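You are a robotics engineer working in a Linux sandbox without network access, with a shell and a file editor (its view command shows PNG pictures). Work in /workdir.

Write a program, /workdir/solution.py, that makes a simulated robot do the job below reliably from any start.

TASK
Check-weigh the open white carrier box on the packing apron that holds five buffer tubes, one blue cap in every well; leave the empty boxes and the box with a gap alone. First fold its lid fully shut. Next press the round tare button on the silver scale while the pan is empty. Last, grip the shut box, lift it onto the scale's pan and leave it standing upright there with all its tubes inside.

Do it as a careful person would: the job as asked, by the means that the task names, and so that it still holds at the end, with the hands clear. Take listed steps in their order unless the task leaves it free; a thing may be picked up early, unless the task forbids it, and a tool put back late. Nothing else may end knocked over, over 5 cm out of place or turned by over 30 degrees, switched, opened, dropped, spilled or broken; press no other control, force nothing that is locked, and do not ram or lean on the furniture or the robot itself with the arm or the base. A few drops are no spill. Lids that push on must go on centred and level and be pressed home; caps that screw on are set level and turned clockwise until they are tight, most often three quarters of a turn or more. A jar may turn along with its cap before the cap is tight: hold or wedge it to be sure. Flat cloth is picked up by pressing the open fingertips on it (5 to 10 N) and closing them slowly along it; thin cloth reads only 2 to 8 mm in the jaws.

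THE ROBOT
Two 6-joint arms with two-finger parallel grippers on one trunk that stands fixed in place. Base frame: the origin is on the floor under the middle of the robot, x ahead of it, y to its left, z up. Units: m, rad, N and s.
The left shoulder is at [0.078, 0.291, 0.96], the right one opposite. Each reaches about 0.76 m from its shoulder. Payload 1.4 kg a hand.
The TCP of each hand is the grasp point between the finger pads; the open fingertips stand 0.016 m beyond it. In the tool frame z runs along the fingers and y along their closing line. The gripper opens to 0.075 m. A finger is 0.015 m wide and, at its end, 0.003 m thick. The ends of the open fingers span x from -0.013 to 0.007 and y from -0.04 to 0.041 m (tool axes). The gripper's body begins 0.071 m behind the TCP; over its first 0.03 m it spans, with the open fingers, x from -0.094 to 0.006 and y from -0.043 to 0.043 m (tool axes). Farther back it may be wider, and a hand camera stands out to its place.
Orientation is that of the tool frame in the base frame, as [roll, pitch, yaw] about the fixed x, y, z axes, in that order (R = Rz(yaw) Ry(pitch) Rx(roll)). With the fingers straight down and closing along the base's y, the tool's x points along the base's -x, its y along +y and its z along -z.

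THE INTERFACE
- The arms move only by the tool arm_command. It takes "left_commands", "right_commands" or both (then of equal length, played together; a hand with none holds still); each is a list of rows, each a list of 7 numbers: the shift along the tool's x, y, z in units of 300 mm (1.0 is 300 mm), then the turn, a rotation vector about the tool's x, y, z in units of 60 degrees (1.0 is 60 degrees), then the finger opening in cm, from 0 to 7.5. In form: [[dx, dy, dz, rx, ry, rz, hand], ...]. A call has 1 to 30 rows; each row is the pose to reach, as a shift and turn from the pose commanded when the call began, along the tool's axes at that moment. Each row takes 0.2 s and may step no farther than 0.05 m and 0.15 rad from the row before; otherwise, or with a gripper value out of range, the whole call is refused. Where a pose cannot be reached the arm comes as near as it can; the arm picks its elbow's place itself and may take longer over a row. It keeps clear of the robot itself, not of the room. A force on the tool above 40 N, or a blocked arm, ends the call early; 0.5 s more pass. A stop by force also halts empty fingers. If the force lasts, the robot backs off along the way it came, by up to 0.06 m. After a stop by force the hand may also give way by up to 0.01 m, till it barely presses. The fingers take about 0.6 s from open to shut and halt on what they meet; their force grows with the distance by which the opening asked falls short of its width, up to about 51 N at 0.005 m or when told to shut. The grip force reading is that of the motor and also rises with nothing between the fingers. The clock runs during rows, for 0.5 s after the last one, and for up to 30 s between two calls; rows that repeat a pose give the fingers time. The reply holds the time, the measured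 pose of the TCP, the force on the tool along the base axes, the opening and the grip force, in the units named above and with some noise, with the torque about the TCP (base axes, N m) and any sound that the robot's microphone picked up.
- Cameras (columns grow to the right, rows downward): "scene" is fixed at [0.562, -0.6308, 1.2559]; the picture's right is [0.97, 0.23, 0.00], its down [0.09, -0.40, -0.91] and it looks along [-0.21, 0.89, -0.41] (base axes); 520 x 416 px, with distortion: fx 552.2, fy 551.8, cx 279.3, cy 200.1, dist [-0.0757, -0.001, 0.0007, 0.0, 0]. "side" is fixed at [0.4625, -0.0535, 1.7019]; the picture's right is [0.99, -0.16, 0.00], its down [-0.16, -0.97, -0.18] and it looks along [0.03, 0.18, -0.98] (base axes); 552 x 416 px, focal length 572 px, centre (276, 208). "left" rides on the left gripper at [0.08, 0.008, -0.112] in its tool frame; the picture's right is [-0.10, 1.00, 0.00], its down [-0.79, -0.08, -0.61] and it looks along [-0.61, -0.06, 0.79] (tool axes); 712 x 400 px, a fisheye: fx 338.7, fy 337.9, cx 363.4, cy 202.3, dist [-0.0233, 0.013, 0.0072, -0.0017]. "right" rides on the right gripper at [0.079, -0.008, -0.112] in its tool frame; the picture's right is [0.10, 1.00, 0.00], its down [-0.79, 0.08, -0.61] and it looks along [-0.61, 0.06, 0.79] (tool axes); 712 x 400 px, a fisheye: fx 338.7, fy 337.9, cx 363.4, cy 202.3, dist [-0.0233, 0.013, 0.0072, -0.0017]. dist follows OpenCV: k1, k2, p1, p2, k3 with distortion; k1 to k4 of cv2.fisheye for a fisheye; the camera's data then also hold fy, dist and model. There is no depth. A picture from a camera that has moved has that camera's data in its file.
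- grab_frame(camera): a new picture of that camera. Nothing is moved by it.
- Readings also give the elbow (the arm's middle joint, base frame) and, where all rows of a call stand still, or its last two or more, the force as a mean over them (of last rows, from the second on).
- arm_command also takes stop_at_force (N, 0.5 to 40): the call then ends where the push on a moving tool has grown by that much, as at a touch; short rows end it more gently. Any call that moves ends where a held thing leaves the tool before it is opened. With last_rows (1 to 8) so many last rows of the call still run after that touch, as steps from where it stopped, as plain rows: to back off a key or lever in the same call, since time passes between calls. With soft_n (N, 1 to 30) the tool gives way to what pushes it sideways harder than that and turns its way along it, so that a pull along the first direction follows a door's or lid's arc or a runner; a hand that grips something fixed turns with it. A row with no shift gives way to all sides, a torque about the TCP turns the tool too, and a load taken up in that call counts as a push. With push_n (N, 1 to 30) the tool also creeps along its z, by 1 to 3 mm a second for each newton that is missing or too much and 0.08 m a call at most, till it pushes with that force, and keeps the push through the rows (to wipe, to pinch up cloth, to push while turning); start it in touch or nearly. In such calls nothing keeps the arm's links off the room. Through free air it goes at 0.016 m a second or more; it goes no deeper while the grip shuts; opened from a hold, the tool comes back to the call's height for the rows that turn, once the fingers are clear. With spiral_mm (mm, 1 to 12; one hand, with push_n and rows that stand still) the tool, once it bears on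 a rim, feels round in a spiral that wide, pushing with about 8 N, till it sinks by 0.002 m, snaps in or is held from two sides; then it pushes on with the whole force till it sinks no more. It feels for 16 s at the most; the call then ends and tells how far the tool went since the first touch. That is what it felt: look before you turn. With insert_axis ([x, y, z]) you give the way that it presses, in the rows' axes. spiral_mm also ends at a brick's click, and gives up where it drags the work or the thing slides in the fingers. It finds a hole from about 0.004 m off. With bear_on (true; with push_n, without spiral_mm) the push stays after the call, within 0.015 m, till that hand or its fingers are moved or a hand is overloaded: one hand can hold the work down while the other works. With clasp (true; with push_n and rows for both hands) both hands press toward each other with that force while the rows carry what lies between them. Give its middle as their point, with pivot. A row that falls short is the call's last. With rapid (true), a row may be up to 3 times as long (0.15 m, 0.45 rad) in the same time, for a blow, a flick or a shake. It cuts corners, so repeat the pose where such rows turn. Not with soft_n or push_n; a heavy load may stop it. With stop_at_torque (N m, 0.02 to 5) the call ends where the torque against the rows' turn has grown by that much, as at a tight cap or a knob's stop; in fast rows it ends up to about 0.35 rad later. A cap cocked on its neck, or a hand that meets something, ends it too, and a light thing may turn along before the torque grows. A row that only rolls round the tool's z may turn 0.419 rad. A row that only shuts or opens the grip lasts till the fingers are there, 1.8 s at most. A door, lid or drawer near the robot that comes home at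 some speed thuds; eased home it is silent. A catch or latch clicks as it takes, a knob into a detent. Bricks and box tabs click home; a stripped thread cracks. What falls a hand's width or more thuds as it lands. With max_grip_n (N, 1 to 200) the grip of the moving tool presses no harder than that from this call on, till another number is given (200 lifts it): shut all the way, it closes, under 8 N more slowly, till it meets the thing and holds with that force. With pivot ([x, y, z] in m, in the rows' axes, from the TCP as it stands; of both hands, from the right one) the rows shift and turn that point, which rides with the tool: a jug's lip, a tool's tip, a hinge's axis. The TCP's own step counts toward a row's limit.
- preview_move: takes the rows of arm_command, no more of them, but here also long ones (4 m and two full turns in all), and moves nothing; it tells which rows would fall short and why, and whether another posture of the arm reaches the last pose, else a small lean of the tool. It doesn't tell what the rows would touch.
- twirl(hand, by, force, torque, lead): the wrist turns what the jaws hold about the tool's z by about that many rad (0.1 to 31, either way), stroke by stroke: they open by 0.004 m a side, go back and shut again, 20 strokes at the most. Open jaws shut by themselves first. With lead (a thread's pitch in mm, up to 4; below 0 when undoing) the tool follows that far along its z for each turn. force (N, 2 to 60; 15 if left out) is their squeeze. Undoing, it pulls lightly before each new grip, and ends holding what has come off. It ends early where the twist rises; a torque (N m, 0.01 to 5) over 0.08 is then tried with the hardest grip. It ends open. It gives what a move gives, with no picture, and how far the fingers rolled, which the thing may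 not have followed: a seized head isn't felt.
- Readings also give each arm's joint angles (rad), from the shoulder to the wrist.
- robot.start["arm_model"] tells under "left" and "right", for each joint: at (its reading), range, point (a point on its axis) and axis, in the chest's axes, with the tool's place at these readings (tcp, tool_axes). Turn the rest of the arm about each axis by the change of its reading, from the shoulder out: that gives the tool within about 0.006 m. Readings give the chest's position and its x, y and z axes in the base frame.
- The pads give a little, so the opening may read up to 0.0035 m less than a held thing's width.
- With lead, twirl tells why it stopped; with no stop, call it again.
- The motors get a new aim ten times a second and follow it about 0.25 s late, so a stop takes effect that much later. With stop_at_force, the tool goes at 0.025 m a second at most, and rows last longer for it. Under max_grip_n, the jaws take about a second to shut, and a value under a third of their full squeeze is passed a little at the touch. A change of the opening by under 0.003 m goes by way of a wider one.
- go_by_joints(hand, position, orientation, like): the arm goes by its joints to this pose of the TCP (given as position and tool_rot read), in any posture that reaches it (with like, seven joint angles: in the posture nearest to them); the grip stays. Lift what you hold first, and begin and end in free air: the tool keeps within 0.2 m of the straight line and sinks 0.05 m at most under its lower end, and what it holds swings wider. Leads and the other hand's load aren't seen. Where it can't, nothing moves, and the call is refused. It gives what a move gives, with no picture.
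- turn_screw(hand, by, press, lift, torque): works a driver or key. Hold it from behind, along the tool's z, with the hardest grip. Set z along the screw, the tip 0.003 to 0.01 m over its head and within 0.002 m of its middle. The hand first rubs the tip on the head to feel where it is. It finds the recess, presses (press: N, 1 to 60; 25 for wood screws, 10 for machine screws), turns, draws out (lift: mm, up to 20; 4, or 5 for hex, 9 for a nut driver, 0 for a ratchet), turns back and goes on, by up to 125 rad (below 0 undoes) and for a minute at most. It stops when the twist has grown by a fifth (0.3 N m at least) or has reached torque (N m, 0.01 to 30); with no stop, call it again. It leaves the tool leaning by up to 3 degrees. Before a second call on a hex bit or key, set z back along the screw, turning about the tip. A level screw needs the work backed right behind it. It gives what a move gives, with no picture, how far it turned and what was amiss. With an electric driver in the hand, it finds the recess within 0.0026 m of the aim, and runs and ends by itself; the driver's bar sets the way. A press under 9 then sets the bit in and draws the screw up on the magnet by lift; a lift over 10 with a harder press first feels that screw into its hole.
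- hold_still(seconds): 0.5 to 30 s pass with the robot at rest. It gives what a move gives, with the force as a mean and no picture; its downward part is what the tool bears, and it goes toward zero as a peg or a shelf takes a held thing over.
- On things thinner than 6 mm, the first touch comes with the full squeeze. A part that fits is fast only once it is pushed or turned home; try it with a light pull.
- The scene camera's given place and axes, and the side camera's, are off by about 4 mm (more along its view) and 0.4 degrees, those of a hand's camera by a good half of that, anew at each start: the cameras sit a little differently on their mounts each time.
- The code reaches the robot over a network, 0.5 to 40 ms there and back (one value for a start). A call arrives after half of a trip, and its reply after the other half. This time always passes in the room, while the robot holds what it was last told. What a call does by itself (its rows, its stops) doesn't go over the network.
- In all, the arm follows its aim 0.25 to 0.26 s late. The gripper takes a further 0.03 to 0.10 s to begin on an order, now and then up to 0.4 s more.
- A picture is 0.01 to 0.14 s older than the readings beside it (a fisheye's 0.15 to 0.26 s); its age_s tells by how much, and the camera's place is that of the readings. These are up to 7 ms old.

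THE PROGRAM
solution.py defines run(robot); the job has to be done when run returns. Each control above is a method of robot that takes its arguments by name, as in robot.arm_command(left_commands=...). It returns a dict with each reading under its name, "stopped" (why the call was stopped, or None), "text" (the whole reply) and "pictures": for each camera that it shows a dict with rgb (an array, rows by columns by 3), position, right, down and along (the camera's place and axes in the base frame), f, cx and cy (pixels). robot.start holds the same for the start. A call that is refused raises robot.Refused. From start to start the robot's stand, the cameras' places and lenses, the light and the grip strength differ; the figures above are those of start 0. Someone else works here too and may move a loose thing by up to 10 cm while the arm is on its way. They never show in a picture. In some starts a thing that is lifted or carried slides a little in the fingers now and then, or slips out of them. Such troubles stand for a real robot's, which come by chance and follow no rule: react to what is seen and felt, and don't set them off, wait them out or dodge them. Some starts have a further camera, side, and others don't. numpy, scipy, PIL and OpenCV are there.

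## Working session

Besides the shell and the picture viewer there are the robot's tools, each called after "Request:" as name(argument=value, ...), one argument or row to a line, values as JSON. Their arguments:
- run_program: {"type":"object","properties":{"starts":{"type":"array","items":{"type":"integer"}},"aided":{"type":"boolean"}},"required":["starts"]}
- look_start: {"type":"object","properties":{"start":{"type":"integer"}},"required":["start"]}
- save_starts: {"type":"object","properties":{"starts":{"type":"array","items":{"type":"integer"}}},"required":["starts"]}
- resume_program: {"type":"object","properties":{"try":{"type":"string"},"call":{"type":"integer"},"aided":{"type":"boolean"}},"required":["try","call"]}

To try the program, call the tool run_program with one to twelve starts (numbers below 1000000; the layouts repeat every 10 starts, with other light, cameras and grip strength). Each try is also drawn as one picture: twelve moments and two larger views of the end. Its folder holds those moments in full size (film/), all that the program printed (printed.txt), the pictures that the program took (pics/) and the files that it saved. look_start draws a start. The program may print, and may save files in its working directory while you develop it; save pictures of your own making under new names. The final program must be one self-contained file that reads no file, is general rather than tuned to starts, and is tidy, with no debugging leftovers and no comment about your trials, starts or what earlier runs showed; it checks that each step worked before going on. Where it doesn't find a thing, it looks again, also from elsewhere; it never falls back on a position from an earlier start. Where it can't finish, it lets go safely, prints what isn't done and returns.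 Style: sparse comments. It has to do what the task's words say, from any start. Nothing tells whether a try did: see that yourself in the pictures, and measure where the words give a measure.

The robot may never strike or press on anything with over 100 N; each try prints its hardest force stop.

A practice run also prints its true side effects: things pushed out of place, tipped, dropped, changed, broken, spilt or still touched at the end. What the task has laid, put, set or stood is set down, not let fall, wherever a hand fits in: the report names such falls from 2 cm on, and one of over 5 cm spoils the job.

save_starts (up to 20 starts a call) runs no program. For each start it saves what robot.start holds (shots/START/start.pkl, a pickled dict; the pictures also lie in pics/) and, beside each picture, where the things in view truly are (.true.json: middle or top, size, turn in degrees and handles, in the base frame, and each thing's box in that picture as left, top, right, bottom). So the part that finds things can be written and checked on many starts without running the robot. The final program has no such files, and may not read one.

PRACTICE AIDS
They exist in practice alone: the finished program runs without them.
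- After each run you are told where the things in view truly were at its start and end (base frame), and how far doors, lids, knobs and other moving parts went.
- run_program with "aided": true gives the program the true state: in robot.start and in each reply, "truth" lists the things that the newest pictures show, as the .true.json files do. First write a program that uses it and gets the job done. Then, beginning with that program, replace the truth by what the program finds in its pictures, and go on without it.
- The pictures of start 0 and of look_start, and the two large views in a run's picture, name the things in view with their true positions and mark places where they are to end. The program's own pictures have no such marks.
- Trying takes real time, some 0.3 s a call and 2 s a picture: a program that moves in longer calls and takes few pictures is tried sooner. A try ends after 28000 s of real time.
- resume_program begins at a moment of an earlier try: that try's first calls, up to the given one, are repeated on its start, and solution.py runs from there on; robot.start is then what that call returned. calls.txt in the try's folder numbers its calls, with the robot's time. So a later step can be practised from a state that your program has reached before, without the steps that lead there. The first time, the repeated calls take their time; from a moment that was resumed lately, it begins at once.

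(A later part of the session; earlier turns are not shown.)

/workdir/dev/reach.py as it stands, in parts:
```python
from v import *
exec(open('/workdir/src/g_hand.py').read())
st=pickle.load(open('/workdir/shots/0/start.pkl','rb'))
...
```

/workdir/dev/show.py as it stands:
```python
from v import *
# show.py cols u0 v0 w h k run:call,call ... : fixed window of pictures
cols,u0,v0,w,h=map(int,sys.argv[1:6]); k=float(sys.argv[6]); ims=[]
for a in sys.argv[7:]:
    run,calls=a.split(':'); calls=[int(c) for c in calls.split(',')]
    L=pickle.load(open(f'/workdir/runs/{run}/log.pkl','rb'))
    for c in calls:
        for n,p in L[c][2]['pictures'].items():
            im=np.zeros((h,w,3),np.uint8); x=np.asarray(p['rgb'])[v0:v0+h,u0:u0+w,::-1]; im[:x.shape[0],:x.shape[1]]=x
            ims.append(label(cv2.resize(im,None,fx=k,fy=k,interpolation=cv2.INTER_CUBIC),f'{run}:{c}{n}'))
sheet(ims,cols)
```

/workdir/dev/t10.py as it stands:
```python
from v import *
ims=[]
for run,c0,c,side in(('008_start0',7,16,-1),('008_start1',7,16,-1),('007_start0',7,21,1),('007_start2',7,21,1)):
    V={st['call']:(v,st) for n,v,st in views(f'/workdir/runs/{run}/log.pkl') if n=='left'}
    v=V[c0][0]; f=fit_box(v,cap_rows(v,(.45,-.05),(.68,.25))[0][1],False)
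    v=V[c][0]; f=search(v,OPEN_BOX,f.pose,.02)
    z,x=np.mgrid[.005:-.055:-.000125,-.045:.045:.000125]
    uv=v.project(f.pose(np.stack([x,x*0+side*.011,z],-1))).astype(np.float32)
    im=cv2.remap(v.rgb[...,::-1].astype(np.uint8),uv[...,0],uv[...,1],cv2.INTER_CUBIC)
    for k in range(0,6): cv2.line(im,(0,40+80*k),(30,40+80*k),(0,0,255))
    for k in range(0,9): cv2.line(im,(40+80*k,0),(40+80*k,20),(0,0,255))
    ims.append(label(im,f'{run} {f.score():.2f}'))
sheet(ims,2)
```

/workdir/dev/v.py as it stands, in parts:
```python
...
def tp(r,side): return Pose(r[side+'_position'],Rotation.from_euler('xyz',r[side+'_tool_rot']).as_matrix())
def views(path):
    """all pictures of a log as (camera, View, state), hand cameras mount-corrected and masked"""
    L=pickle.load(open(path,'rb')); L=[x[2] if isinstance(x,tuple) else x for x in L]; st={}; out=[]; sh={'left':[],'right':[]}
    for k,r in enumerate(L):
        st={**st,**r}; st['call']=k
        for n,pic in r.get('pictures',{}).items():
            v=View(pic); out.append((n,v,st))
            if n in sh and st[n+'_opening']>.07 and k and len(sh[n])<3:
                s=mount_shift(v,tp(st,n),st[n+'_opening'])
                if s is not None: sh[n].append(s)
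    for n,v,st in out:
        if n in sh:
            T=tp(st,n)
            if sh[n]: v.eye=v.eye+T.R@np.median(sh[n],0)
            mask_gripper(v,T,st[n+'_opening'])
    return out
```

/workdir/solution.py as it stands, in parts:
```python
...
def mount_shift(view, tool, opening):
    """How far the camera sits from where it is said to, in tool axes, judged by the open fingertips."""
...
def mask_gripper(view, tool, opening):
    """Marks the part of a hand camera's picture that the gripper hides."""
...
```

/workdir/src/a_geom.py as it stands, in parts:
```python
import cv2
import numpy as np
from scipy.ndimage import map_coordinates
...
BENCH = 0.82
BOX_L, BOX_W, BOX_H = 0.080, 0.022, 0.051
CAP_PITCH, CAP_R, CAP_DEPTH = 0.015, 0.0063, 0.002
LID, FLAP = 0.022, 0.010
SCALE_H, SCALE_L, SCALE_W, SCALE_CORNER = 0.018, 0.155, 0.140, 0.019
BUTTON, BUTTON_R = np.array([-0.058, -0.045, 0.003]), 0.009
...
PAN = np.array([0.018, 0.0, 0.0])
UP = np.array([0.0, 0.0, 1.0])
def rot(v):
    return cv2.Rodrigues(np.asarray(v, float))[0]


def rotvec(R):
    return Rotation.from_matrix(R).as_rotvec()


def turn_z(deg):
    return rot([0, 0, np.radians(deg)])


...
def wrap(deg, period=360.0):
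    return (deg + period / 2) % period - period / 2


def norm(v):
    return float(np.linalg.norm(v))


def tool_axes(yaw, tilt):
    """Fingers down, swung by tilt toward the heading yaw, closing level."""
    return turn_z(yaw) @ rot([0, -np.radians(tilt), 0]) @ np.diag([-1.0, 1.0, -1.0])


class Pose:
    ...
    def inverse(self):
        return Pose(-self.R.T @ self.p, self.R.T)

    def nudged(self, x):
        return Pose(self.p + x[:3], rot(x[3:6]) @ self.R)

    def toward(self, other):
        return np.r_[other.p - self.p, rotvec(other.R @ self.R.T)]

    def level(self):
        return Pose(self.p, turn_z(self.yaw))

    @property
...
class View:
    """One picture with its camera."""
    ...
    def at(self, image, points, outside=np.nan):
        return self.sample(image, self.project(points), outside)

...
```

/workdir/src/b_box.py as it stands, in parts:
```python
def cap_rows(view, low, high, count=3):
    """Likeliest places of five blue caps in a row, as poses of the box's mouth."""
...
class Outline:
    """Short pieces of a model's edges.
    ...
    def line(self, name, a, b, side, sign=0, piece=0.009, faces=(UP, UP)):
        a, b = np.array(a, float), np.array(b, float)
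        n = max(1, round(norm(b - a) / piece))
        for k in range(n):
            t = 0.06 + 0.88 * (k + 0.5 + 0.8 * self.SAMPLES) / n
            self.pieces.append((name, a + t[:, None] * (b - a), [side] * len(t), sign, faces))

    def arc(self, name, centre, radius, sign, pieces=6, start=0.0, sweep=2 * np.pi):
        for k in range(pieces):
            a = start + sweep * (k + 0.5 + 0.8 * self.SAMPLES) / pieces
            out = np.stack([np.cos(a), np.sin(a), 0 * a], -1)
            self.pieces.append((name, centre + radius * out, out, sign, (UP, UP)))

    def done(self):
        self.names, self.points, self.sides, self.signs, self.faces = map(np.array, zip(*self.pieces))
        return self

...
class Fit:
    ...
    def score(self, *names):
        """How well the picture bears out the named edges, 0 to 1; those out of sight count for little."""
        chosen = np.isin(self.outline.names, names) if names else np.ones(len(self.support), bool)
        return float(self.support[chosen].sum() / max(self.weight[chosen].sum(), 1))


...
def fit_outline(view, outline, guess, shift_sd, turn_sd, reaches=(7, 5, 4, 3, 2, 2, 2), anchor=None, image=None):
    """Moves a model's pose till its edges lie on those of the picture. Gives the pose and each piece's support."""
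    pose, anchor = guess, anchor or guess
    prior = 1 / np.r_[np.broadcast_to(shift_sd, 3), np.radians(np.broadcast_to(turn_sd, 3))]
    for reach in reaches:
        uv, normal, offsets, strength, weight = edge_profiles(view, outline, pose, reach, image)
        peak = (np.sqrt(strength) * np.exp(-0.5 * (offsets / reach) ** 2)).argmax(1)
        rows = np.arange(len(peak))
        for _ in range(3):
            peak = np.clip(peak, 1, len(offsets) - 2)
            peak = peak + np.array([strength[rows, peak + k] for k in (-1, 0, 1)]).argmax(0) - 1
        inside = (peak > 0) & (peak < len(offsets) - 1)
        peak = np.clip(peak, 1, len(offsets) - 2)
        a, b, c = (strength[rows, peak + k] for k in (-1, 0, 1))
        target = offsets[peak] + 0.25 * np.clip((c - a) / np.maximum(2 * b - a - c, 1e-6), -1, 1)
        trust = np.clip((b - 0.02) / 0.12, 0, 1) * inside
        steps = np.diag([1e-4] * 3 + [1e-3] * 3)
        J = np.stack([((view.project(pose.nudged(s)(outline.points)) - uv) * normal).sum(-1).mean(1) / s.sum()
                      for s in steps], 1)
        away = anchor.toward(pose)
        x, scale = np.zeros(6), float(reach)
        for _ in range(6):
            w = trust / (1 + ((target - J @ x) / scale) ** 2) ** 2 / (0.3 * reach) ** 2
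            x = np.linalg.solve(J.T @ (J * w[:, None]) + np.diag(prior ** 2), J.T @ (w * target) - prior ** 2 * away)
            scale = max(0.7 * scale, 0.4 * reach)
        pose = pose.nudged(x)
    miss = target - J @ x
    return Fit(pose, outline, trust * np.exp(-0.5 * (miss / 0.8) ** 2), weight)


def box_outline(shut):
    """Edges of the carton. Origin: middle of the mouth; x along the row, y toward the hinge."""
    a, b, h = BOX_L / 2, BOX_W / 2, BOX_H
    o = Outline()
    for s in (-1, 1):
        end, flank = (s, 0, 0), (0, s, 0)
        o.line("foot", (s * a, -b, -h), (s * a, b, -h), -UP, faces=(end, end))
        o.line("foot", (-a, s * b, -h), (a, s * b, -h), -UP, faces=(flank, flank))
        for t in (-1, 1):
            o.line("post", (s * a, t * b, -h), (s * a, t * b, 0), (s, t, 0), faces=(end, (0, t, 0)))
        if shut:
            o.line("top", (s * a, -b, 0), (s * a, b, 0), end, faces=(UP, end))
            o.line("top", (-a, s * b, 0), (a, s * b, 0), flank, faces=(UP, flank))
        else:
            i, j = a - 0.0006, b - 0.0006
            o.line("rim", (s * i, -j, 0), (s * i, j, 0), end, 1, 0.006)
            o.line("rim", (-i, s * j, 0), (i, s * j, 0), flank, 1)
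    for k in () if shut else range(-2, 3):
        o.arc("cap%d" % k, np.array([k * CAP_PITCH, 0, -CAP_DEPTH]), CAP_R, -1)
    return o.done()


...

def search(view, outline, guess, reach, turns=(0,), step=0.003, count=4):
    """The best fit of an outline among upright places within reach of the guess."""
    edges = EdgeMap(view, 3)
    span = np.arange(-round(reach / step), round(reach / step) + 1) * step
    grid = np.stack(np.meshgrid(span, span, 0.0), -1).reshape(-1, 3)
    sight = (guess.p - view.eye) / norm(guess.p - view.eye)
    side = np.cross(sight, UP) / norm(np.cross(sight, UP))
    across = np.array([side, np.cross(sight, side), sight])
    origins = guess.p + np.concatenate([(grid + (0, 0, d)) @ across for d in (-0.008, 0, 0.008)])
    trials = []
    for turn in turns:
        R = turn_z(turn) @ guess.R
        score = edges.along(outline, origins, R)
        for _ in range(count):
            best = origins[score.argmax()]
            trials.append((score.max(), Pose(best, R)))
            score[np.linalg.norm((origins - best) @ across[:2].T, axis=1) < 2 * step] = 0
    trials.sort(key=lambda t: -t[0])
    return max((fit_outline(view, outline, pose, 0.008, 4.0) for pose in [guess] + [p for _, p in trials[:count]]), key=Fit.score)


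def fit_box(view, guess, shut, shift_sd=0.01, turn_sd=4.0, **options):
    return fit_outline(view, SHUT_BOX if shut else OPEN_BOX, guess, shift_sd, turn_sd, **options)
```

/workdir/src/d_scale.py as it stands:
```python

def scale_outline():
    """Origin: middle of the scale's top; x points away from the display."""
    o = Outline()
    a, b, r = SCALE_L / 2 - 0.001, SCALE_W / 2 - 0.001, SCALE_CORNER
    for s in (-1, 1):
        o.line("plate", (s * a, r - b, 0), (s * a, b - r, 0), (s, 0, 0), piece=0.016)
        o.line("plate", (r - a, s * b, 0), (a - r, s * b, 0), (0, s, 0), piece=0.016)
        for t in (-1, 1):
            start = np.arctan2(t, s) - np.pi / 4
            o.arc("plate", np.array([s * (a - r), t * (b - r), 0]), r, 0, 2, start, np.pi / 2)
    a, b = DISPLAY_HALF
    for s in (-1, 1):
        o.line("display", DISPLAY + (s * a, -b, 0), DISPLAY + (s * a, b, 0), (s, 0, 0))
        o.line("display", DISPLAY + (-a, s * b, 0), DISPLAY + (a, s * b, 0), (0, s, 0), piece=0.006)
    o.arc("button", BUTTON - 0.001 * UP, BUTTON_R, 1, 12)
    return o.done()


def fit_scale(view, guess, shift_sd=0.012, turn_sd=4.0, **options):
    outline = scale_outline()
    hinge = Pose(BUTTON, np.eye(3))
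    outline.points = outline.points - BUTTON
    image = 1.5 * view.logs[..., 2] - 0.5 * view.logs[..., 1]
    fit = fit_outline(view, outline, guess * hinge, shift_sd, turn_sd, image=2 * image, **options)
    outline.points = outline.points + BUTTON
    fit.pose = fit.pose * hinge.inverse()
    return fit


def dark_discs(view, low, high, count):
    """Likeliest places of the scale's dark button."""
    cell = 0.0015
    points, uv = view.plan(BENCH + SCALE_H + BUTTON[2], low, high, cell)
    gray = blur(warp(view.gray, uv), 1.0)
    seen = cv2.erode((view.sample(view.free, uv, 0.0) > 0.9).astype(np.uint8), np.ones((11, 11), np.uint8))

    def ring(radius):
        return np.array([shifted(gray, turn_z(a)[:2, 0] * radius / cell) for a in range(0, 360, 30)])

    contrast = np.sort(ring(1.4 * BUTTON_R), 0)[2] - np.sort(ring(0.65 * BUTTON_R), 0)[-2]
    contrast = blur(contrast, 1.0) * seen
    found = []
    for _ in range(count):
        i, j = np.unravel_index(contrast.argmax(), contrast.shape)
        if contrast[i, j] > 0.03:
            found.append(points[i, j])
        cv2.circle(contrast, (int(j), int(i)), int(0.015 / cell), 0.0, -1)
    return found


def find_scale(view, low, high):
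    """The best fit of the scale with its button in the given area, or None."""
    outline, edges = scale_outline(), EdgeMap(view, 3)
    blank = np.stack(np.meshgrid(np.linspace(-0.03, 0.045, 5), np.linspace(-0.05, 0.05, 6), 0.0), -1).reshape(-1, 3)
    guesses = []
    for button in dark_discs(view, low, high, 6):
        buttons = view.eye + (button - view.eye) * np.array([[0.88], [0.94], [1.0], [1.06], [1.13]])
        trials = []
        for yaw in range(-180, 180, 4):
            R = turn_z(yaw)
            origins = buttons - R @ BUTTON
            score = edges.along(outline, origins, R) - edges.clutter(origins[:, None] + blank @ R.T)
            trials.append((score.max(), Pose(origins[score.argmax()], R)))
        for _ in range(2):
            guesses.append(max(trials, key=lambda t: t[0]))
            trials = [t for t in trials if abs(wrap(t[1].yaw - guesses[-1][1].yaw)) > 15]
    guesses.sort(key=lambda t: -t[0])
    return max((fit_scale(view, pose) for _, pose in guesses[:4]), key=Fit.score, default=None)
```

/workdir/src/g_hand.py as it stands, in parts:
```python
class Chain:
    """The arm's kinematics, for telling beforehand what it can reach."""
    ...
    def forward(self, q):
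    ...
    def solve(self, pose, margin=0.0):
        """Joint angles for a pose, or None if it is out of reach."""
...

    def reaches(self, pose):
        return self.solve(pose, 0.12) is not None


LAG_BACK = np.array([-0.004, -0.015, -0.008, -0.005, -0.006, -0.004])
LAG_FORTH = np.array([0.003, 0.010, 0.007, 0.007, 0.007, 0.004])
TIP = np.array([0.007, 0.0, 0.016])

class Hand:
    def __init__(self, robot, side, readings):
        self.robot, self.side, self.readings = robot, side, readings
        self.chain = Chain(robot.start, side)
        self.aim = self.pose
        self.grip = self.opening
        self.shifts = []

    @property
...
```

View /workdir/dev/s.png

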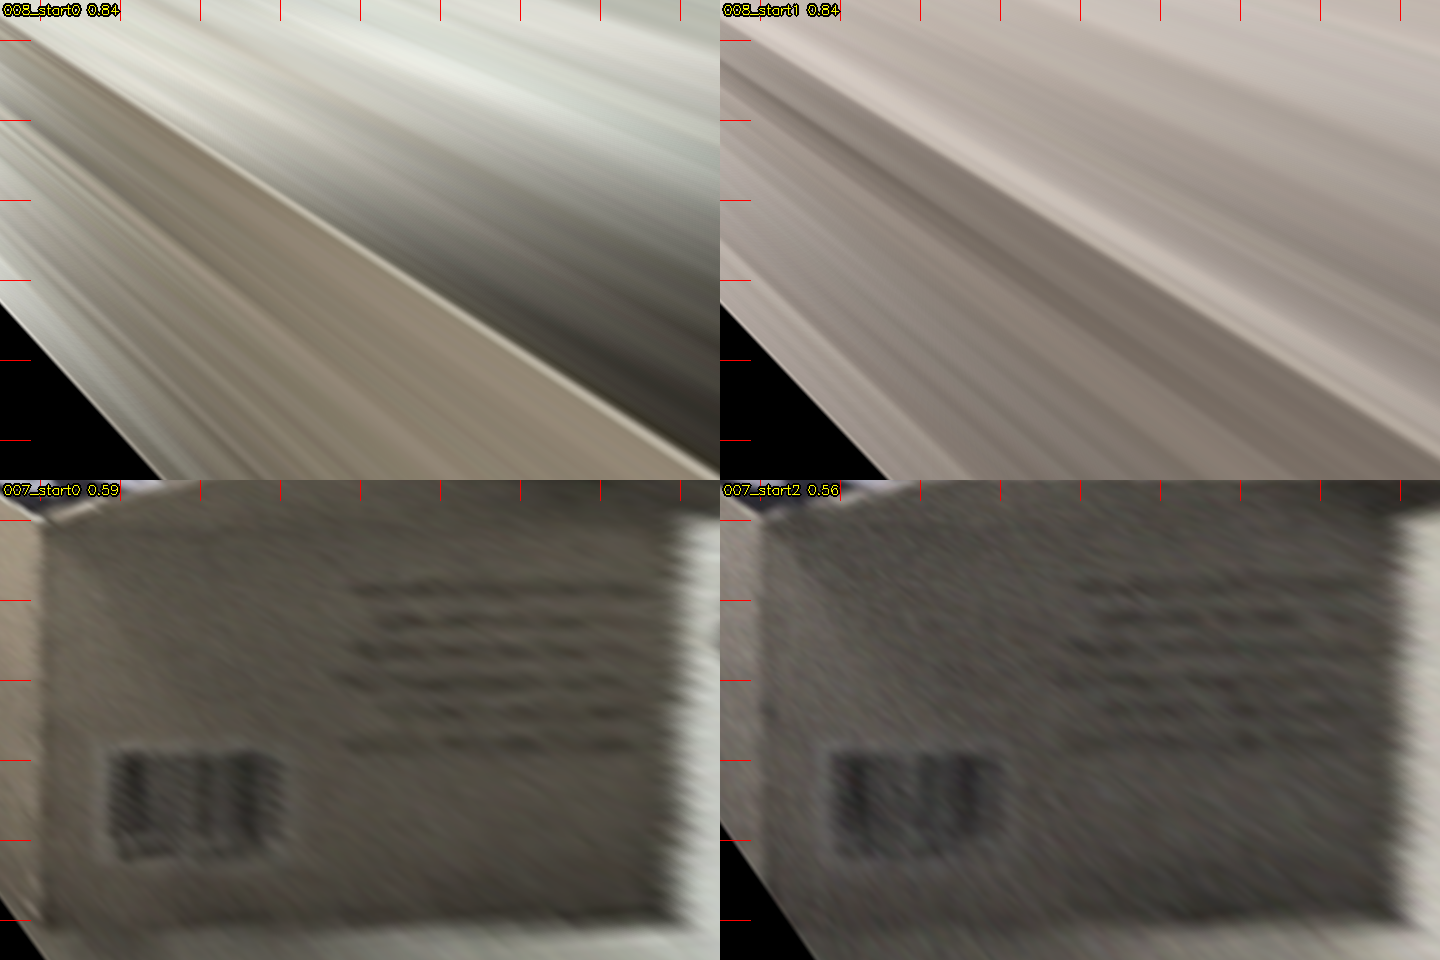

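```bash
cd /workdir/dev; sed -i "s/(('008_start0',7,16,-1),('008_start1',7,16,-1),('007_start0',7,21,1),('007_start2',7,21,1))/(('008_start0',7,26,-1),('008_start1',7,26,-1))/" t10.py; python t10.py
```

```text
(no output)
```

View /workdir/dev/s.png

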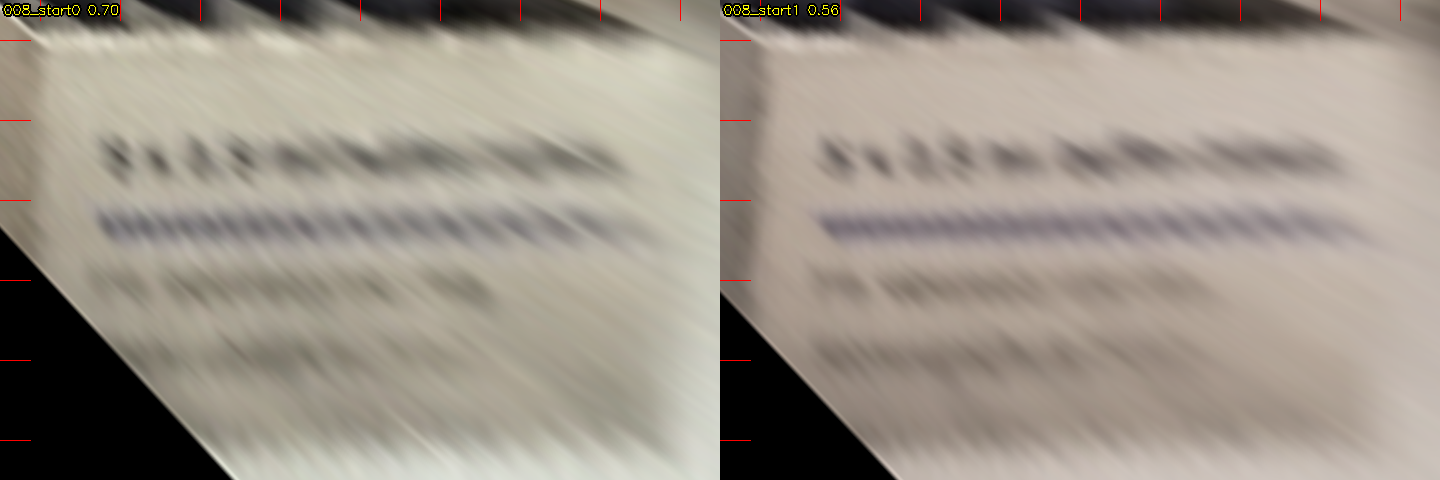

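```bash
cd /workdir/dev; python show.py 2 0 0 712 400 1 006_start1:93,128,136,137,171,172
```

```text
(no output)
```

View /workdir/dev/s.png

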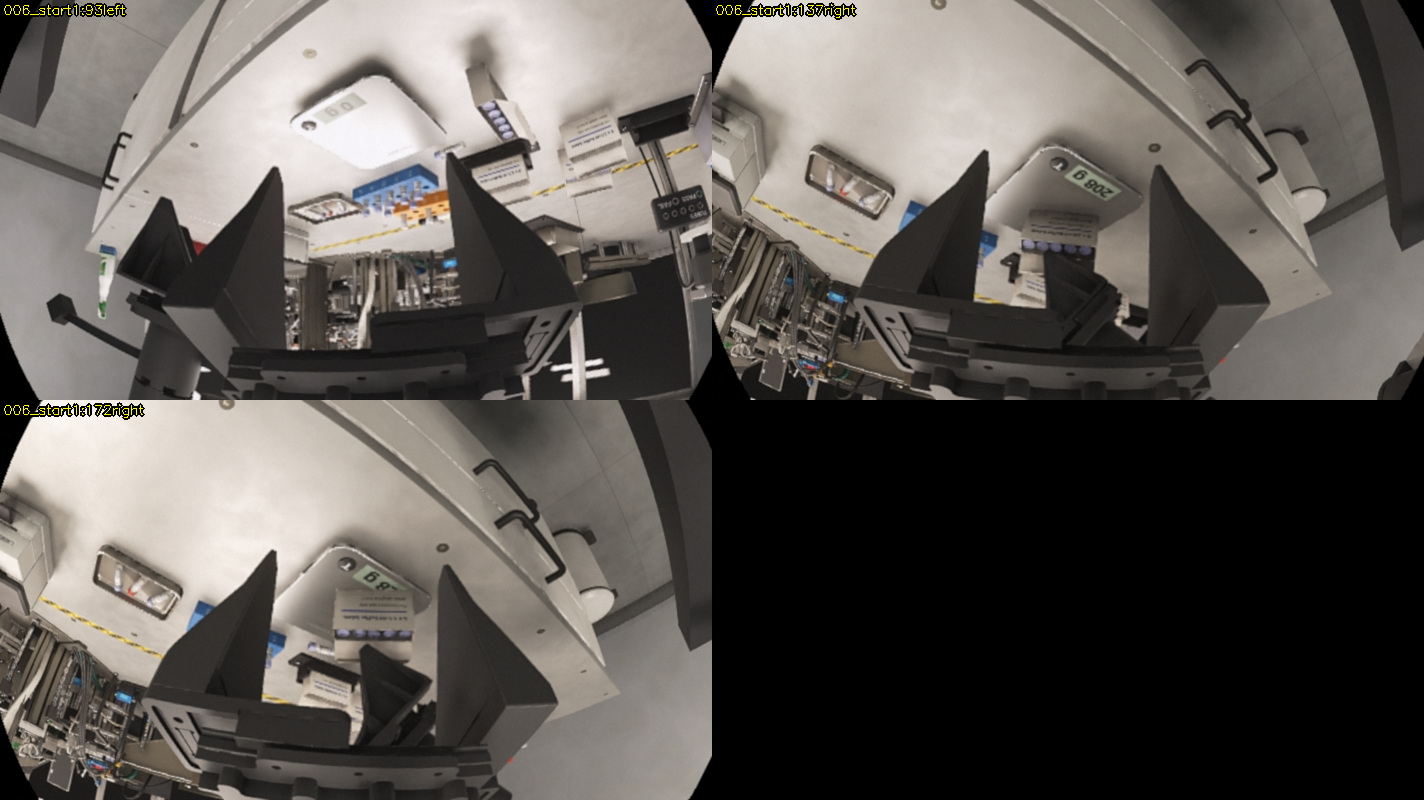

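```bash
cd /workdir/dev; grep -n "grab_frame" ../runs/006_start1/calls.txt | sed -n '38,50p' | cut -c1-60; python - <<'E'
import pickle
L=pickle.load(open('/workdir/runs/006_start1/log.pkl','rb'))
print([(k,kw['camera']) for k,(n,kw,r) in enumerate(L) if n=='grab_frame' and k>118])
E
python show.py 2 0 0 712 400 1 006_start1:127,135
```

```text
115:115 77.6 s grab_frame
121:121 83.5 s grab_frame
124:124 85.9 s grab_frame
127:127 88.7 s grab_frame
129:129 89.8 s grab_frame
135:135 94.8 s grab_frame
137:137 95.8 s grab_frame
139:139 96.7 s grab_frame
140:140 96.8 s grab_frame
142:142 97.5 s grab_frame
143:143 97.6 s grab_frame
145:145 98.4 s grab_frame
146:146 98.4 s grab_frame
[(121, 'left'), (124, 'left'), (127, 'left'), (129, 'right'), (135, 'left'), (137, 'right'), (139, 'left'), (140, 'right'), (142, 'left'), (143, 'right'), (145, 'left'), (146, 'right'), (148, 'left'), (149, 'right'), (151, 'left'), (152, 'right'), (154, 'left'), (155, 'right'), (157, 'left'), (158, 'right'), (160, 'left'), (161, 'right'), (163, 'left'), (164, 'right'), (167, 'left'), (170, 'left'), (172, 'right'), (173, 'scene')]
```

View /workdir/dev/s.png

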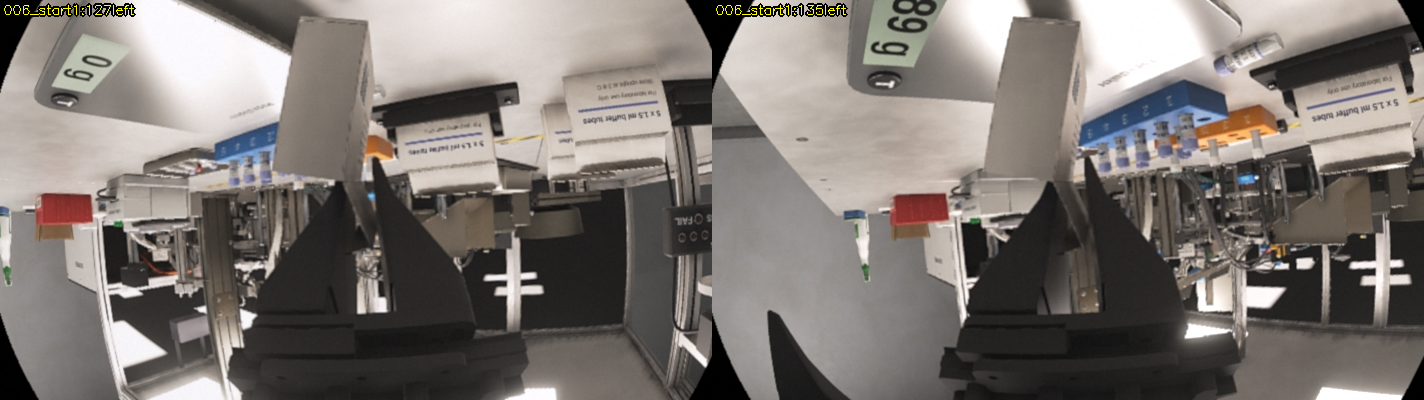

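```bash
cd /workdir; python - <<'E'
s=open('src/a_geom.py').read()
s=s.replace("import cv2\n","from functools import lru_cache\n\nimport cv2\n",1)
s=s.replace("LID, FLAP = 0.022, 0.010\n","STRIPE_Z, STRIPE_L, STRIPE_W = -0.0232, 0.064, 0.003\n")
s=s.replace('''    def level(self):
        return Pose(self.p, turn_z(self.yaw))
''','''    def moved(self, shift):
        return Pose(self.p + shift, self.R)
''')
open('src/a_geom.py','w').write(s)
s=open('src/b_box.py').read()
s=s.replace("trust = np.clip((b - 0.02) / 0.12, 0, 1) * inside","trust = np.clip((b - 0.012) / 0.06, 0, 1) * inside")
a=s.index('def box_outline'); b=s.index('def search(')
s=s[:a]+'''@lru_cache(None)
def box_outline(lid):
    """Edges of the carton with its lid at this angle. Origin: middle of the mouth; y points toward the hinge."""
    a, b, h = BOX_L / 2, BOX_W / 2, BOX_H
    o = Outline()
    hinge = np.array([0, b, 0])
    swung = rot([-np.radians(lid), 0, 0])
    brim, outside = hinge + swung @ (0, -BOX_W, 0), swung @ UP
    for s in (-1, 1):
        end, flank = np.array([s, 0, 0]), np.array([0, s, 0])
        o.line("foot", (s * a, -b, -h), (s * a, b, -h), -UP, faces=(end, end))
        o.line("foot", (-a, s * b, -h), (a, s * b, -h), -UP, faces=(flank, flank))
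        for t in (-1, 1):
            o.line("post", (s * a, t * b, -h), (s * a, t * b, 0), (s, t, 0), faces=(end, (0, t, 0)))
        z, slanted = STRIPE_Z + s * STRIPE_W / 2, (0, -0.3, 0)
        o.line("stripe", (-STRIPE_L / 2, -b, z), (STRIPE_L / 2, -b, z), s * UP, 1, 0.016, (slanted, slanted))
        o.line("lid", hinge + a * end, brim + a * end, end, piece=0.006, faces=(outside, end))
        if lid >= 70:
            i, j = a - 0.0006, b - 0.0006
            o.line("rim", (s * i, -j, 0), (s * i, j, 0), end, 1, 0.006)
            o.line("rim", (-i, s * j, 0), (i, s * j, 0), flank, 1)
        elif lid > 5:
            o.line("rim", (s * a, -b, 0), (s * a, b / 2, 0), -UP, 1, 0.005, (end, end))
    o.line("lid", brim - (a, 0, 0), brim + (a, 0, 0), brim - hinge, faces=(outside, UP))
    if lid < 70:
        o.line("lid", (-a, b, 0), (a, b, 0), hinge, faces=(outside, (0, 1, 0)))
    else:
        for k in range(-2, 3):
            o.arc("cap", np.array([k * CAP_PITCH, 0, -CAP_DEPTH]), CAP_R, -1)
    return o.done()


def cap_blues(view, box):
    """How much bluer than the carton's end wall each of the five wells is."""
    spots = np.array([[x, y, -CAP_DEPTH] for x in (-0.002, 0, 0.002) for y in (-0.002, 0, 0.002)])
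    wells = [np.median(view.at(view.blue, box(spots + (k * CAP_PITCH, 0, 0)), 0.0)) for k in range(-2, 3)]
    end = np.sign(box.inverse()(view.eye)[0]) * BOX_L / 2
    wall = view.at(view.blue, box([[end, y, -0.006] for y in np.linspace(-0.006, 0.006, 5)]), 0.0)
    return np.array(wells) - np.median(wall)


def lid_gap(view, box):
    """The lid's angle in degrees, up to about 45, from the dark wedge under it at the near end."""
    angles, radii = np.meshgrid(np.arange(-30, 55, 0.5), np.linspace(0.012, 0.018, 7))
    end = np.full_like(radii, np.sign(box.inverse()(view.eye)[0]) * BOX_L / 2)
    points = box(np.stack([end, BOX_W / 2 - radii * np.cos(np.radians(angles)), radii * np.sin(np.radians(angles))], -1))
    gray, blue = view.at(view.gray, points), view.at(view.blue, points)
    wall = angles < -15
    inside = np.maximum((np.median(gray[wall]) - gray - 0.08) / 0.35, (blue - np.median(blue[wall]) - 0.15) / 0.1)
    return float(0.5 * np.clip(inside, 0, 1).mean(0).sum())


'''+s[b:]
s=s[:s.index('def fit_box(')].rstrip()+'\n'
s=s.replace("def search(view, outline, guess, reach, turns=(0,), step=0.003, count=4):","def search(view, outline, guess, reach, turns=(0,), step=0.003, count=4, turn_sd=4.0):").replace("pose, 0.008, 4.0) for pose in [guess] + [p for _, p in trials[:count]]), key=Fit.score)","pose, 0.008, turn_sd) for pose in starts), key=Fit.score)").replace("    return max((fit_outline","    starts = [guess] + [pose for _, pose in trials[:count]]\n    return max((fit_outline")
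open('src/b_box.py','w').write(s)
s=open('src/g_hand.py').read()
a=s.index('class Hand:')
s=s[:a]+'''class Setback(Exception):
    """A step didn't go as planned; it can be tried again after a fresh look."""


class Hand:
    """One arm. `slant` is the turn from the tool's read orientation to its true one, as level things show it."""

    def __init__(self, robot, side, readings):
        self.robot, self.side, self.readings = robot, side, readings
        self.out = 1 if side == "left" else -1
        self.chain = Chain(robot.start, side)
        self.aim = self.read
        self.grip = self.opening
        self.slant = np.eye(3)
        self.shifts = []

    @property
    def read(self):
        angles = self.readings[self.side + "_tool_rot"]
        return Pose(self.readings[self.side + "_position"], Rotation.from_euler("xyz", angles).as_matrix())

    @property
    def pose(self):
        return Pose(self.read.p, self.slant @ self.read.R)

    @property
    def opening(self):
        return self.readings[self.side + "_opening"]

    def reaches(self, poses):
        return all(self.chain.solve(pose, 0.12) is not None for pose in poses)

    def send(self, aim, step=0.03, hold=0, **options):
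        shift, turn = self.aim.R.T @ (aim.p - self.aim.p), rotvec(self.aim.R.T @ aim.R)
        n = int(np.clip(np.ceil(max(norm(shift) / step, norm(turn) / 0.11)), 1, 30 - hold))
        grip = float(np.clip(100 * self.grip, 0, 7.5))
        rows = [[*(shift * k / n / 0.3).tolist(), *(turn * k / n / np.radians(60)).tolist(), grip]
                for k in [*range(1, n + 1), *[n] * hold]]
        reply = self.robot.arm_command(**{self.side + "_commands": rows}, **options)
        self.readings.update(reply)
        fell_short = any("out of reach" in key for key in reply)
        self.aim = self.read if reply["stopped"] or fell_short else aim
        if reply["stopped"]:
            raise Setback("the %s hand was stopped: %s" % (self.side, reply["stopped"]))
        return reply

    def go(self, goal, **options):
        """Moves to the goal, aiming each joint past it by the lag that its friction will leave."""
        goal = Pose(goal.p, self.slant.T @ goal.R)
        now, aimed, wanted = (self.chain.solve(pose) for pose in (self.read, self.aim, goal))
        if now is None or aimed is None or wanted is None:
            return self.send(goal, **options)
        way, lag = wanted - now, aimed - now
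        moving = np.where(way > 0, np.maximum(lag, LAG_FORTH), np.minimum(lag, LAG_BACK))
        lag += (moving - lag) * np.clip(abs(way) / 0.006, 0, 1)
        lag = np.clip(lag, 2 * LAG_BACK, 2 * LAG_FORTH)
        return self.send(goal.nudged(self.chain.forward(wanted)[1] @ lag), **options)

    def settle(self, goal, within=0.002, tries=3):
        for _ in range(tries):
            if norm(goal.p - self.read.p) < within:
                break
            self.go(goal, step=0.008)

    def push_down(self, depth):
        return self.send(self.aim.moved(-depth * UP), step=0.004)

    def rise(self, z, step=0.02):
        if self.read.p[2] < z - 0.003:
            self.send(self.aim.moved((z + 0.005 - self.aim.p[2]) * UP), step=step)

    def look(self):
        self.readings.update(self.robot.hold_still(seconds=0.5))
        view, tool = View(self.robot.grab_frame(camera=self.side)["pictures"][self.side]), self.read
        if self.opening > 0.07 and len(self.shifts) < 5:
            shift = mount_shift(view, tool, self.opening)
            if shift is not None:
                self.shifts.append(shift)
        if self.shifts:
            view.eye += tool.R @ np.median(self.shifts, 0)
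        mask_gripper(view, tool, self.opening)
        view.eye = tool.p + self.slant @ (view.eye - tool.p)
        view.axes = view.axes @ self.slant.T
        return view

    def level_by(self, thing):
        """Takes the seen lean of a thing that stands level for the wrist's own. Gives the thing's pose without it."""
        R = turn_z(thing.yaw) @ thing.R.T
        self.slant = R @ self.slant
        return Pose(self.read.p + R @ (thing.p - self.read.p), turn_z(thing.yaw))


def tip_at(point, R):
    return Pose(point - R @ TIP, R)
'''
s=s.replace('''    def reaches(self, pose):
        return self.solve(pose, 0.12) is not None

''','')
open('src/g_hand.py','w').write(s)
E
cat > src/h_job.py <<'E'


CLEAR = BENCH + 0.13
OPEN_LID = 120
# Fingertip places (y, z) in the box's frame that bear on the lid's brim, with the lid's angle there.
SWING = [(0.036, 0.002, 120), (0.030, 0.006, 115), (0.024, 0.011, 100), (0.019, 0.014, 90), (0.014, 0.015, 80),
         (0.009, 0.015, 70), (0.005, 0.014, 50), (0.002, 0.010, 30)]
LOOKOUTS = [(0.40, 0.14, 20), (0.43, 0.03, 25), (0.42, 0.25, 20), (0.33, 0.14, 15), (0.49, 0.14, 30)]
GRIP_DEPTH = 0.018


def facing_away(box):
    """The box's pose turned, if need be, so that its x points away from the robot."""
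    return Pose(box.p, turn_z(wrap(box.yaw, 180)))


class Job:
    def __init__(self, robot):
        readings = dict(robot.start)
        self.hands = self.left, self.right = Hand(robot, "left", readings), Hand(robot, "right", readings)
        self.box = self.scale = None
        self.lid = OPEN_LID

    def other(self, hand):
        return self.right if hand is self.left else self.left

    def choose(self, hands, options, poses_for):
        """The first hand and option, by the options' order, whose poses are all within reach."""
        for option in options:
            for hand in hands:
                if hand.reaches(poses_for(hand, option)):
                    return hand, option
        raise Setback("it is out of reach")

    def park(self, hand):
        hand.rise(CLEAR)
        hand.grip = 0.075
        rest = Pose([0.31, 0.24 * hand.out, 1.03], tool_axes(0, 10))
        if norm(hand.read.p - rest.p) > 0.04:
            hand.go(rest)

    def lookouts(self, first):
        """Yields hands and their views of the apron, from one place after another."""
        for hand in (first, self.other(first)):
            hand.rise(CLEAR)
            self.park(self.other(hand))
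            for x, y, tilt in LOOKOUTS:
                hand.grip = 0.075
                hand.go(Pose([x, y * hand.out, 1.02], tool_axes(-10 * hand.out, tilt)), hold=1)
                yield hand, hand.look()

    def find_open_box(self):
        for hand, view in self.lookouts(self.left):
            for _, guess in cap_rows(view, (0.38, -0.2), (0.76, 0.36)):
                fits = [search(view, box_outline(OPEN_LID), Pose(guess.p, turn_z(guess.yaw + turn)), 0.009) for turn in (0, 180)]
                fit = max(fits, key=Fit.score)
                note('open?', _, [(f.score(), f.score('lid'), f.score('stripe')) for f in fits], cap_blues(view, fit.pose) * 100, fit.pose)  #dev
                if fit.score() > 0.55 and cap_blues(view, fit.pose).min() > 0.1:
                    self.box = hand.level_by(fit.pose)
                    return
        raise Setback("no open box with five caps is in sight")

    def see_box(self, hand, reach=0.012, turn_sd=4.0):
        view = hand.look()
        fit = search(view, box_outline(self.lid), self.box, reach, turn_sd=turn_sd)
        gap = lid_gap(view, fit.pose)
        note('box', self.lid, fit.score(), 'gap', gap, 'd', self.box.inverse()(fit.pose.p) * 1e3, np.degrees(rotvec(self.box.R.T @ fit.pose.R)), truth=True)  #dev
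        if fit.score() < 0.35:
            raise Setback("the box is not where it was")
        return fit.pose, gap

    def fix_box(self, hand, reach=0.012):
        pose, gap = self.see_box(hand, reach)
        self.box = hand.level_by(pose)
        return gap

    def swing_axes(self, tilt):
        """Leans the fingers over the lid, so that they bear on its brim: a push near the hinge tips the box."""
        t = np.radians(tilt)
        swing = np.degrees(np.arcsin((0.577 * np.cos(t) - 0.19) / np.sin(t)))
        away = facing_away(self.box)
        return tool_axes(away.yaw + swing * np.sign(away.R[:, 1] @ self.box.R[:, 1]), tilt)

    def swing_lid(self):
        def tip(x, y, z, tilt):
            return tip_at(self.box([0, y, z]) + x * facing_away(self.box).R[:, 0], self.swing_axes(tilt))

        hand, tilt = self.choose(self.hands, range(40, 61, 5),
                                 lambda hand, t: [tip(0.012, y, z, t) for y in (-0.01, 0.045) for z in (-0.01, 0.05)])
        note('swing', hand.side, tilt)  #dev
        self.park(self.other(hand))
        hand.grip = 0
        hand.go(tip(-0.04, 0.01, 0.06, tilt), hold=1)
        self.fix_box(hand, 0.03)
        hand.go(tip(-0.005, 0.045, 0.045, tilt))
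        hand.go(tip(0.005, 0.047, 0.02, tilt))
        self.fix_box(hand)
        hand.go(tip(0.005, 0.044, 0.002, tilt), step=0.01)
        self.fix_box(hand)
        for y, z, self.lid in SWING:
            hand.go(tip(0.005, y, z, tilt), step=0.004)
            pose, gap = self.see_box(hand, 0.006)
            if pose.lean > 6:
                raise Setback("the box began to tip")
        hand.rise(self.box.p[2] + 0.045, 0.01)
        hand.go(tip(-0.045, 0, 0.03, tilt))
        self.lid = 5 * round(self.fix_box(hand) / 5)

    def tuck_lid(self):
        def tip(x, z, tilt, turn=0):
            away = facing_away(self.box)
            return tip_at(self.box([0, -0.002, z]) + x * away.R[:, 0], tool_axes(away.yaw + turn, tilt))

        hand, tilt = self.choose(self.hands, range(30, 61, 5), lambda hand, t: [tip(0.015, z, t) for z in (-0.025, 0.04)])
        note('tuck', hand.side, tilt)  #dev
        hand.grip = 0
        hand.go(tip(-0.035, 0.03, tilt))
        self.fix_box(hand)
        hand.go(tip(0, 0.018, tilt), step=0.015)
        self.fix_box(hand)
        hand.go(tip(0, 0.012, tilt), step=0.008)
        hand.settle(tip(0, 0.012, tilt), 0.0015)
        for _ in range(9):
            reply = hand.push_down(0.004)
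            note('push', self.box.inverse()(hand.pose(TIP)) * 1e3, (hand.aim.p - hand.read.p) * 1e3, reply.get('heard', ''))  #dev
            pose, gap = self.see_box(hand, 0.009)
            self.lid = 5 * round(gap / 5)
            if gap < 1.5:
                hand.push_down(0.003)
                break
        hand.rise(self.box.p[2] + 0.045, 0.008)
        hand.go(tip(-0.045, 0.03, max(tilt, 40), 15))
        self.lid = 5 * round(self.fix_box(hand, 0.02) / 5)

    def find_scale(self):
        for hand, view in self.lookouts(self.right):
            fit = find_scale(view, (0.33, -0.38), (0.72, 0.2))
            note('scale?', fit and (fit.score(), fit.score('plate'), fit.score('display'), fit.score('button'), fit.pose))  #dev
            if fit and fit.score() > 0.55:
                self.scale = hand.level_by(fit.pose)
                return
        raise Setback("the scale is not in sight")

    def see_scale(self, hand, reach=0.012):
        fit = search(hand.look(), scale_outline(), self.scale, reach)
        note('scale', fit.score(), fit.score('plate'), fit.score('display'), fit.score('button'), 'd', (fit.pose(BUTTON) - self.scale(BUTTON)) * 1e3, np.degrees(rotvec(self.scale.R.T @ fit.pose.R)))  #dev
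        if fit.score() < 0.4:
            raise Setback("the scale is not where it was")
        return fit.pose

    def tare(self):
        def tip(hand, z, tilt):
            return tip_at(self.scale(BUTTON + z * UP), tool_axes(-20 * hand.out, tilt))

        hand, tilt = self.choose((self.right, self.left), range(10, 51, 5),
                                 lambda hand, t: [tip(hand, z, t).moved((0.02, 0, 0)) for z in (-0.02, 0.07)])
        note('tare', hand.side, tilt)  #dev
        self.park(self.other(hand))
        hand.grip = 0
        for z, reach in ((0.06, 0.024), (0.025, 0.012), (0.012, 0.009)):
            hand.go(tip(hand, z, tilt))
            self.scale = hand.level_by(self.see_scale(hand, reach))
        hand.go(tip(hand, 0.006, tilt), step=0.008)
        hand.settle(tip(hand, 0.006, tilt), 0.0015)
        clicked = False
        for _ in range(9):
            reply = hand.push_down(0.003)
            note('push', (self.scale.inverse()(hand.pose(TIP)) - BUTTON) * 1e3, (hand.aim.p - hand.read.p) * 1e3, reply.get('heard', ''))  #dev
            clicked = "click" in str(reply.get("heard"))
            if clicked:
                hand.push_down(0.002)
                break
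        hand.rise(CLEAR)
        if not clicked:
            raise Setback("the tare button didn't click")

    def weigh(self):
        def grasp(x, z, tilt):
            away = facing_away(self.box)
            return Pose(away([x, 0, z]), tool_axes(away.yaw, tilt))

        def over_pan(hand, z, tilt, turn):
            return Pose(self.scale(PAN + (BOX_H - GRIP_DEPTH + z) * UP), tool_axes(wrap(self.scale.yaw, 180) - turn * hand.out, tilt))

        def poses_for(hand, option):
            return ([grasp(0.01, z, option[0]) for z in (-GRIP_DEPTH, 0.03)]
                    + [over_pan(hand, z, *option).moved((0.008, -0.008 * hand.out, 0)) for z in (0, 0.03)])

        hand, (tilt, turn) = self.choose(self.hands, [(t, a) for t in range(35, 56, 4) for a in (55, 45, 35)], poses_for)
        note('weigh', hand.side, tilt, turn)  #dev
        self.park(self.other(hand))
        hand.rise(CLEAR)
        hand.grip = 0.075
        hand.go(over_pan(hand, 0.09, 25, turn).moved(-0.08 * turn_z(-turn * hand.out)[:, 0]))
        self.scale = hand.level_by(self.see_scale(hand, 0.03))
        hand.grip = 0.06
        hand.go(grasp(-0.06, 0.07, tilt))
        for x, z, reach in ((-0.05, 0.03, 0.03), (-0.02, 0.0, 0.012), (0, -GRIP_DEPTH, 0.009)):
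            hand.go(grasp(x, z, tilt), step=0.015)
            self.fix_box(hand, reach)
        hand.settle(grasp(0, -GRIP_DEPTH, tilt), 0.0015)
        hand.grip = 0.034
        hand.send(hand.aim, hold=1)
        hand.grip = 0
        hand.send(hand.aim, hold=6, max_grip_n=14)
        note('gripped', hand.opening, hand.readings[hand.side + '_finger_force'])  #dev
        self.fix_box(hand)
        held = hand.pose.inverse() * self.box
        start = hand.pose.moved(0.038 * UP)
        hand.go(start, step=0.01)
        goal = over_pan(hand, 0.02, tilt, turn)
        way = start.toward(goal)
        for share in (0, 0.33, 0.66, 1):
            if share:
                hand.go(start.nudged(share * way), step=0.015)
            self.box = hand.pose * held
            held = hand.pose.inverse() * self.see_box(hand, 0.009)[0]
            note('carry', share, hand.opening * 1e3, held.p * 1e3)  #dev
            if share > 0.5:
                self.scale = hand.level_by(self.see_scale(hand, 0.02))
        for z in (0.012, 0.005, 0, -0.003):
            target = Pose(self.scale(PAN + (BOX_H + z) * UP), turn_z((hand.pose * held).yaw))
            hand.go(target * held.inverse(), step=0.005)
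            note('down', (hand.pose * held).p * 1e3 - target.p * 1e3, (hand.aim.p - hand.read.p) * 1e3)  #dev
            if z > 0.01:
                self.scale = hand.level_by(self.see_scale(hand))
            else: hand.look(); note(truth=True)  #dev
        self.box = target.moved(0.003 * UP)
        hand.grip = 0.034
        hand.send(hand.aim, hold=2)
        hand.grip = 0.06
        hand.go(grasp(-0.015, 0.0, tilt), step=0.01)
        hand.go(grasp(-0.05, 0.04, tilt), step=0.015)
        self.fix_box(hand)
        hand.go(grasp(-0.08, 0.07, 25))
        self.fix_box(hand, 0.02)
        self.see_scale(hand, 0.02)
        self.park(hand)


def run(robot):
    job = Job(robot)
    try:
        for hand in job.hands:
            hand.rise(1.0)
        job.find_open_box()
        job.swing_lid()
        for _ in range(3):
            job.tuck_lid()
            if not job.lid:
                break
        job.find_scale()
        job.tare()
        job.weigh()
    except Setback as why:
        print("Not done:", why)
E
cat > dev/rec.py <<'E'


import pickle, traceback
class Rec:
    """dev only: records all calls"""
    def __init__(s, robot):
        s.r, s.start, s.log, s.Refused = robot, robot.start, [('start', {}, robot.start)], robot.Refused
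        s.notes = []; s.b0 = None
    def __getattr__(s, n):
        f = getattr(s.r, n)
        def g(**kw):
            r = f(**kw); s.log.append((n, kw, r)); return r
        return g
    def truth(s):
        T = s.log[-1][2].get('truth') or []
        tubes = [np.array(x['centre']) for x in T if x['name'] == 'packed small tube']
        boxes = [x for x in T if x['name'] == 'carrier box']
        if not boxes: return ''
        ref = s.b0 if s.b0 is not None else (.5, .1, .845)
        b = min(boxes, key=lambda x: norm(np.subtract(x['centre'], ref))); s.b0 = b['centre']
        lids = [x for x in T if x['name'] == 'box lid' and norm(np.subtract(x['centre'], b['centre'])) < .06]
        return f"| lid {lids[0]['now'] if lids else '?'} {np.round(np.array(b['centre']) * 1e3).astype(int)} {b['yaw']:.0f} {b['tilt']}"
    def save(s):
        for _, _, r in s.log:
            for p in r.get('pictures', {}).values():
                if not isinstance(p['rgb'], bytes): p['rgb'] = cv2.imencode('.png', np.asarray(p['rgb']))[1].tobytes()
        pickle.dump(s.log, open('log.pkl', 'wb')); open('notes.txt', 'w').write('\n'.join(s.notes) + '\n')
np.set_printoptions(precision=1, suppress=True, linewidth=170)
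def fmt(x):
    if isinstance(x, Pose): return f'{np.round(x.p * 1e3).astype(int)}{np.round(np.degrees(rotvec(x.R))).astype(int)}'
    if isinstance(x, float): return f'{x:.2f}' if abs(x) < 1 else f'{x:.1f}'
    if isinstance(x, (list, tuple)): return '(' + ' '.join(map(fmt, x)) + ')'
    return str(x)
def note(*a, truth=False):
    REC.notes.append('%3d ' % (len(REC.log) - 1) + ' '.join(map(fmt, a)) + ' ' + (REC.truth() if truth else ''))
_run = run
def run(robot):
    global REC
    REC = Rec(robot)
    try: _run(REC)
    except Exception: note(traceback.format_exc()); raise
    finally: REC.save()
E
cat > dev/build.sh <<'E'
#!/bin/sh
cd /workdir
if [ "$1" = final ]; then cat src/[a-h]_*.py | grep -v '#dev$' > solution.py; else cat src/[a-h]_*.py dev/rec.py > solution.py; fi
python -m py_compile solution.py
E
python - <<'E'
s=open('/workdir/dev/v.py').read()
s=s.replace("def views(path):","""def load(run):
    L=pickle.load(open(run if '/' in run else f'/workdir/runs/{run}/log.pkl','rb'))
    for _,_,r in L:
        for p in r.get('pictures',{}).values():
            if isinstance(p['rgb'],bytes): p['rgb']=cv2.imdecode(np.frombuffer(p['rgb'],np.uint8),1)
    return L
def views(path,calls=None):""").replace("L=pickle.load(open(path,'rb')); L=[x[2]","L=load(path); L=[x[2]")
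s=s.replace("            v=View(pic); out.append((n,v,st))\n","            if calls is not None and k not in calls and not (n in sh and len(sh[n])<3): continue\n            v=View(pic)\n            if calls is None or k in calls: out.append((n,v,st))\n")
open('/workdir/dev/v.py','w').write(s)
s=open('/workdir/dev/show.py').read().replace("L=pickle.load(open(f'/workdir/runs/{run}/log.pkl','rb'))","L=load(run)")
open('/workdir/dev/show.py','w').write(s)
s=open('/workdir/src/d_scale.py').read().replace("def scale_outline():","@lru_cache(None)\ndef scale_outline():")
a=s.index('def fit_scale'); b=s.index('def dark_discs')
s=s[:a]+s[b:]
s=s.replace("fit_scale(view, pose) for","fit_outline(view, outline, pose, 0.015, 4.0) for")
open('/workdir/src/d_scale.py','w').write(s)
E
cd dev; sed -i 's/^        v.rgb.*//; s/if n in(.left.,.right.): ims.*//; s/^sheet.*//' t7.py; python t7.py | grep -v 'scene\|side'; ./build.sh; df -h /workdir | tail -1
```

```text
/dev/vda        252G  2.0G   80G   3% /Traceback (most recent call last):
  File "/workdir/dev/t7.py", line 4, in <module>
    pics=views(f'/workdir/runs/{f}/log.pkl')
  File "/workdir/dev/v.py", line 30, in views
    L=load(path); L=[x[2] if isinstance(x,tuple) else x for x in L]; st={}; out=[]; sh={'left':[],'right':[]}
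  File "/workdir/dev/v.py", line 24, in load
    for _,_,r in L:
        ^^^^^
ValueError: too many values to unpack (expected 3)
```

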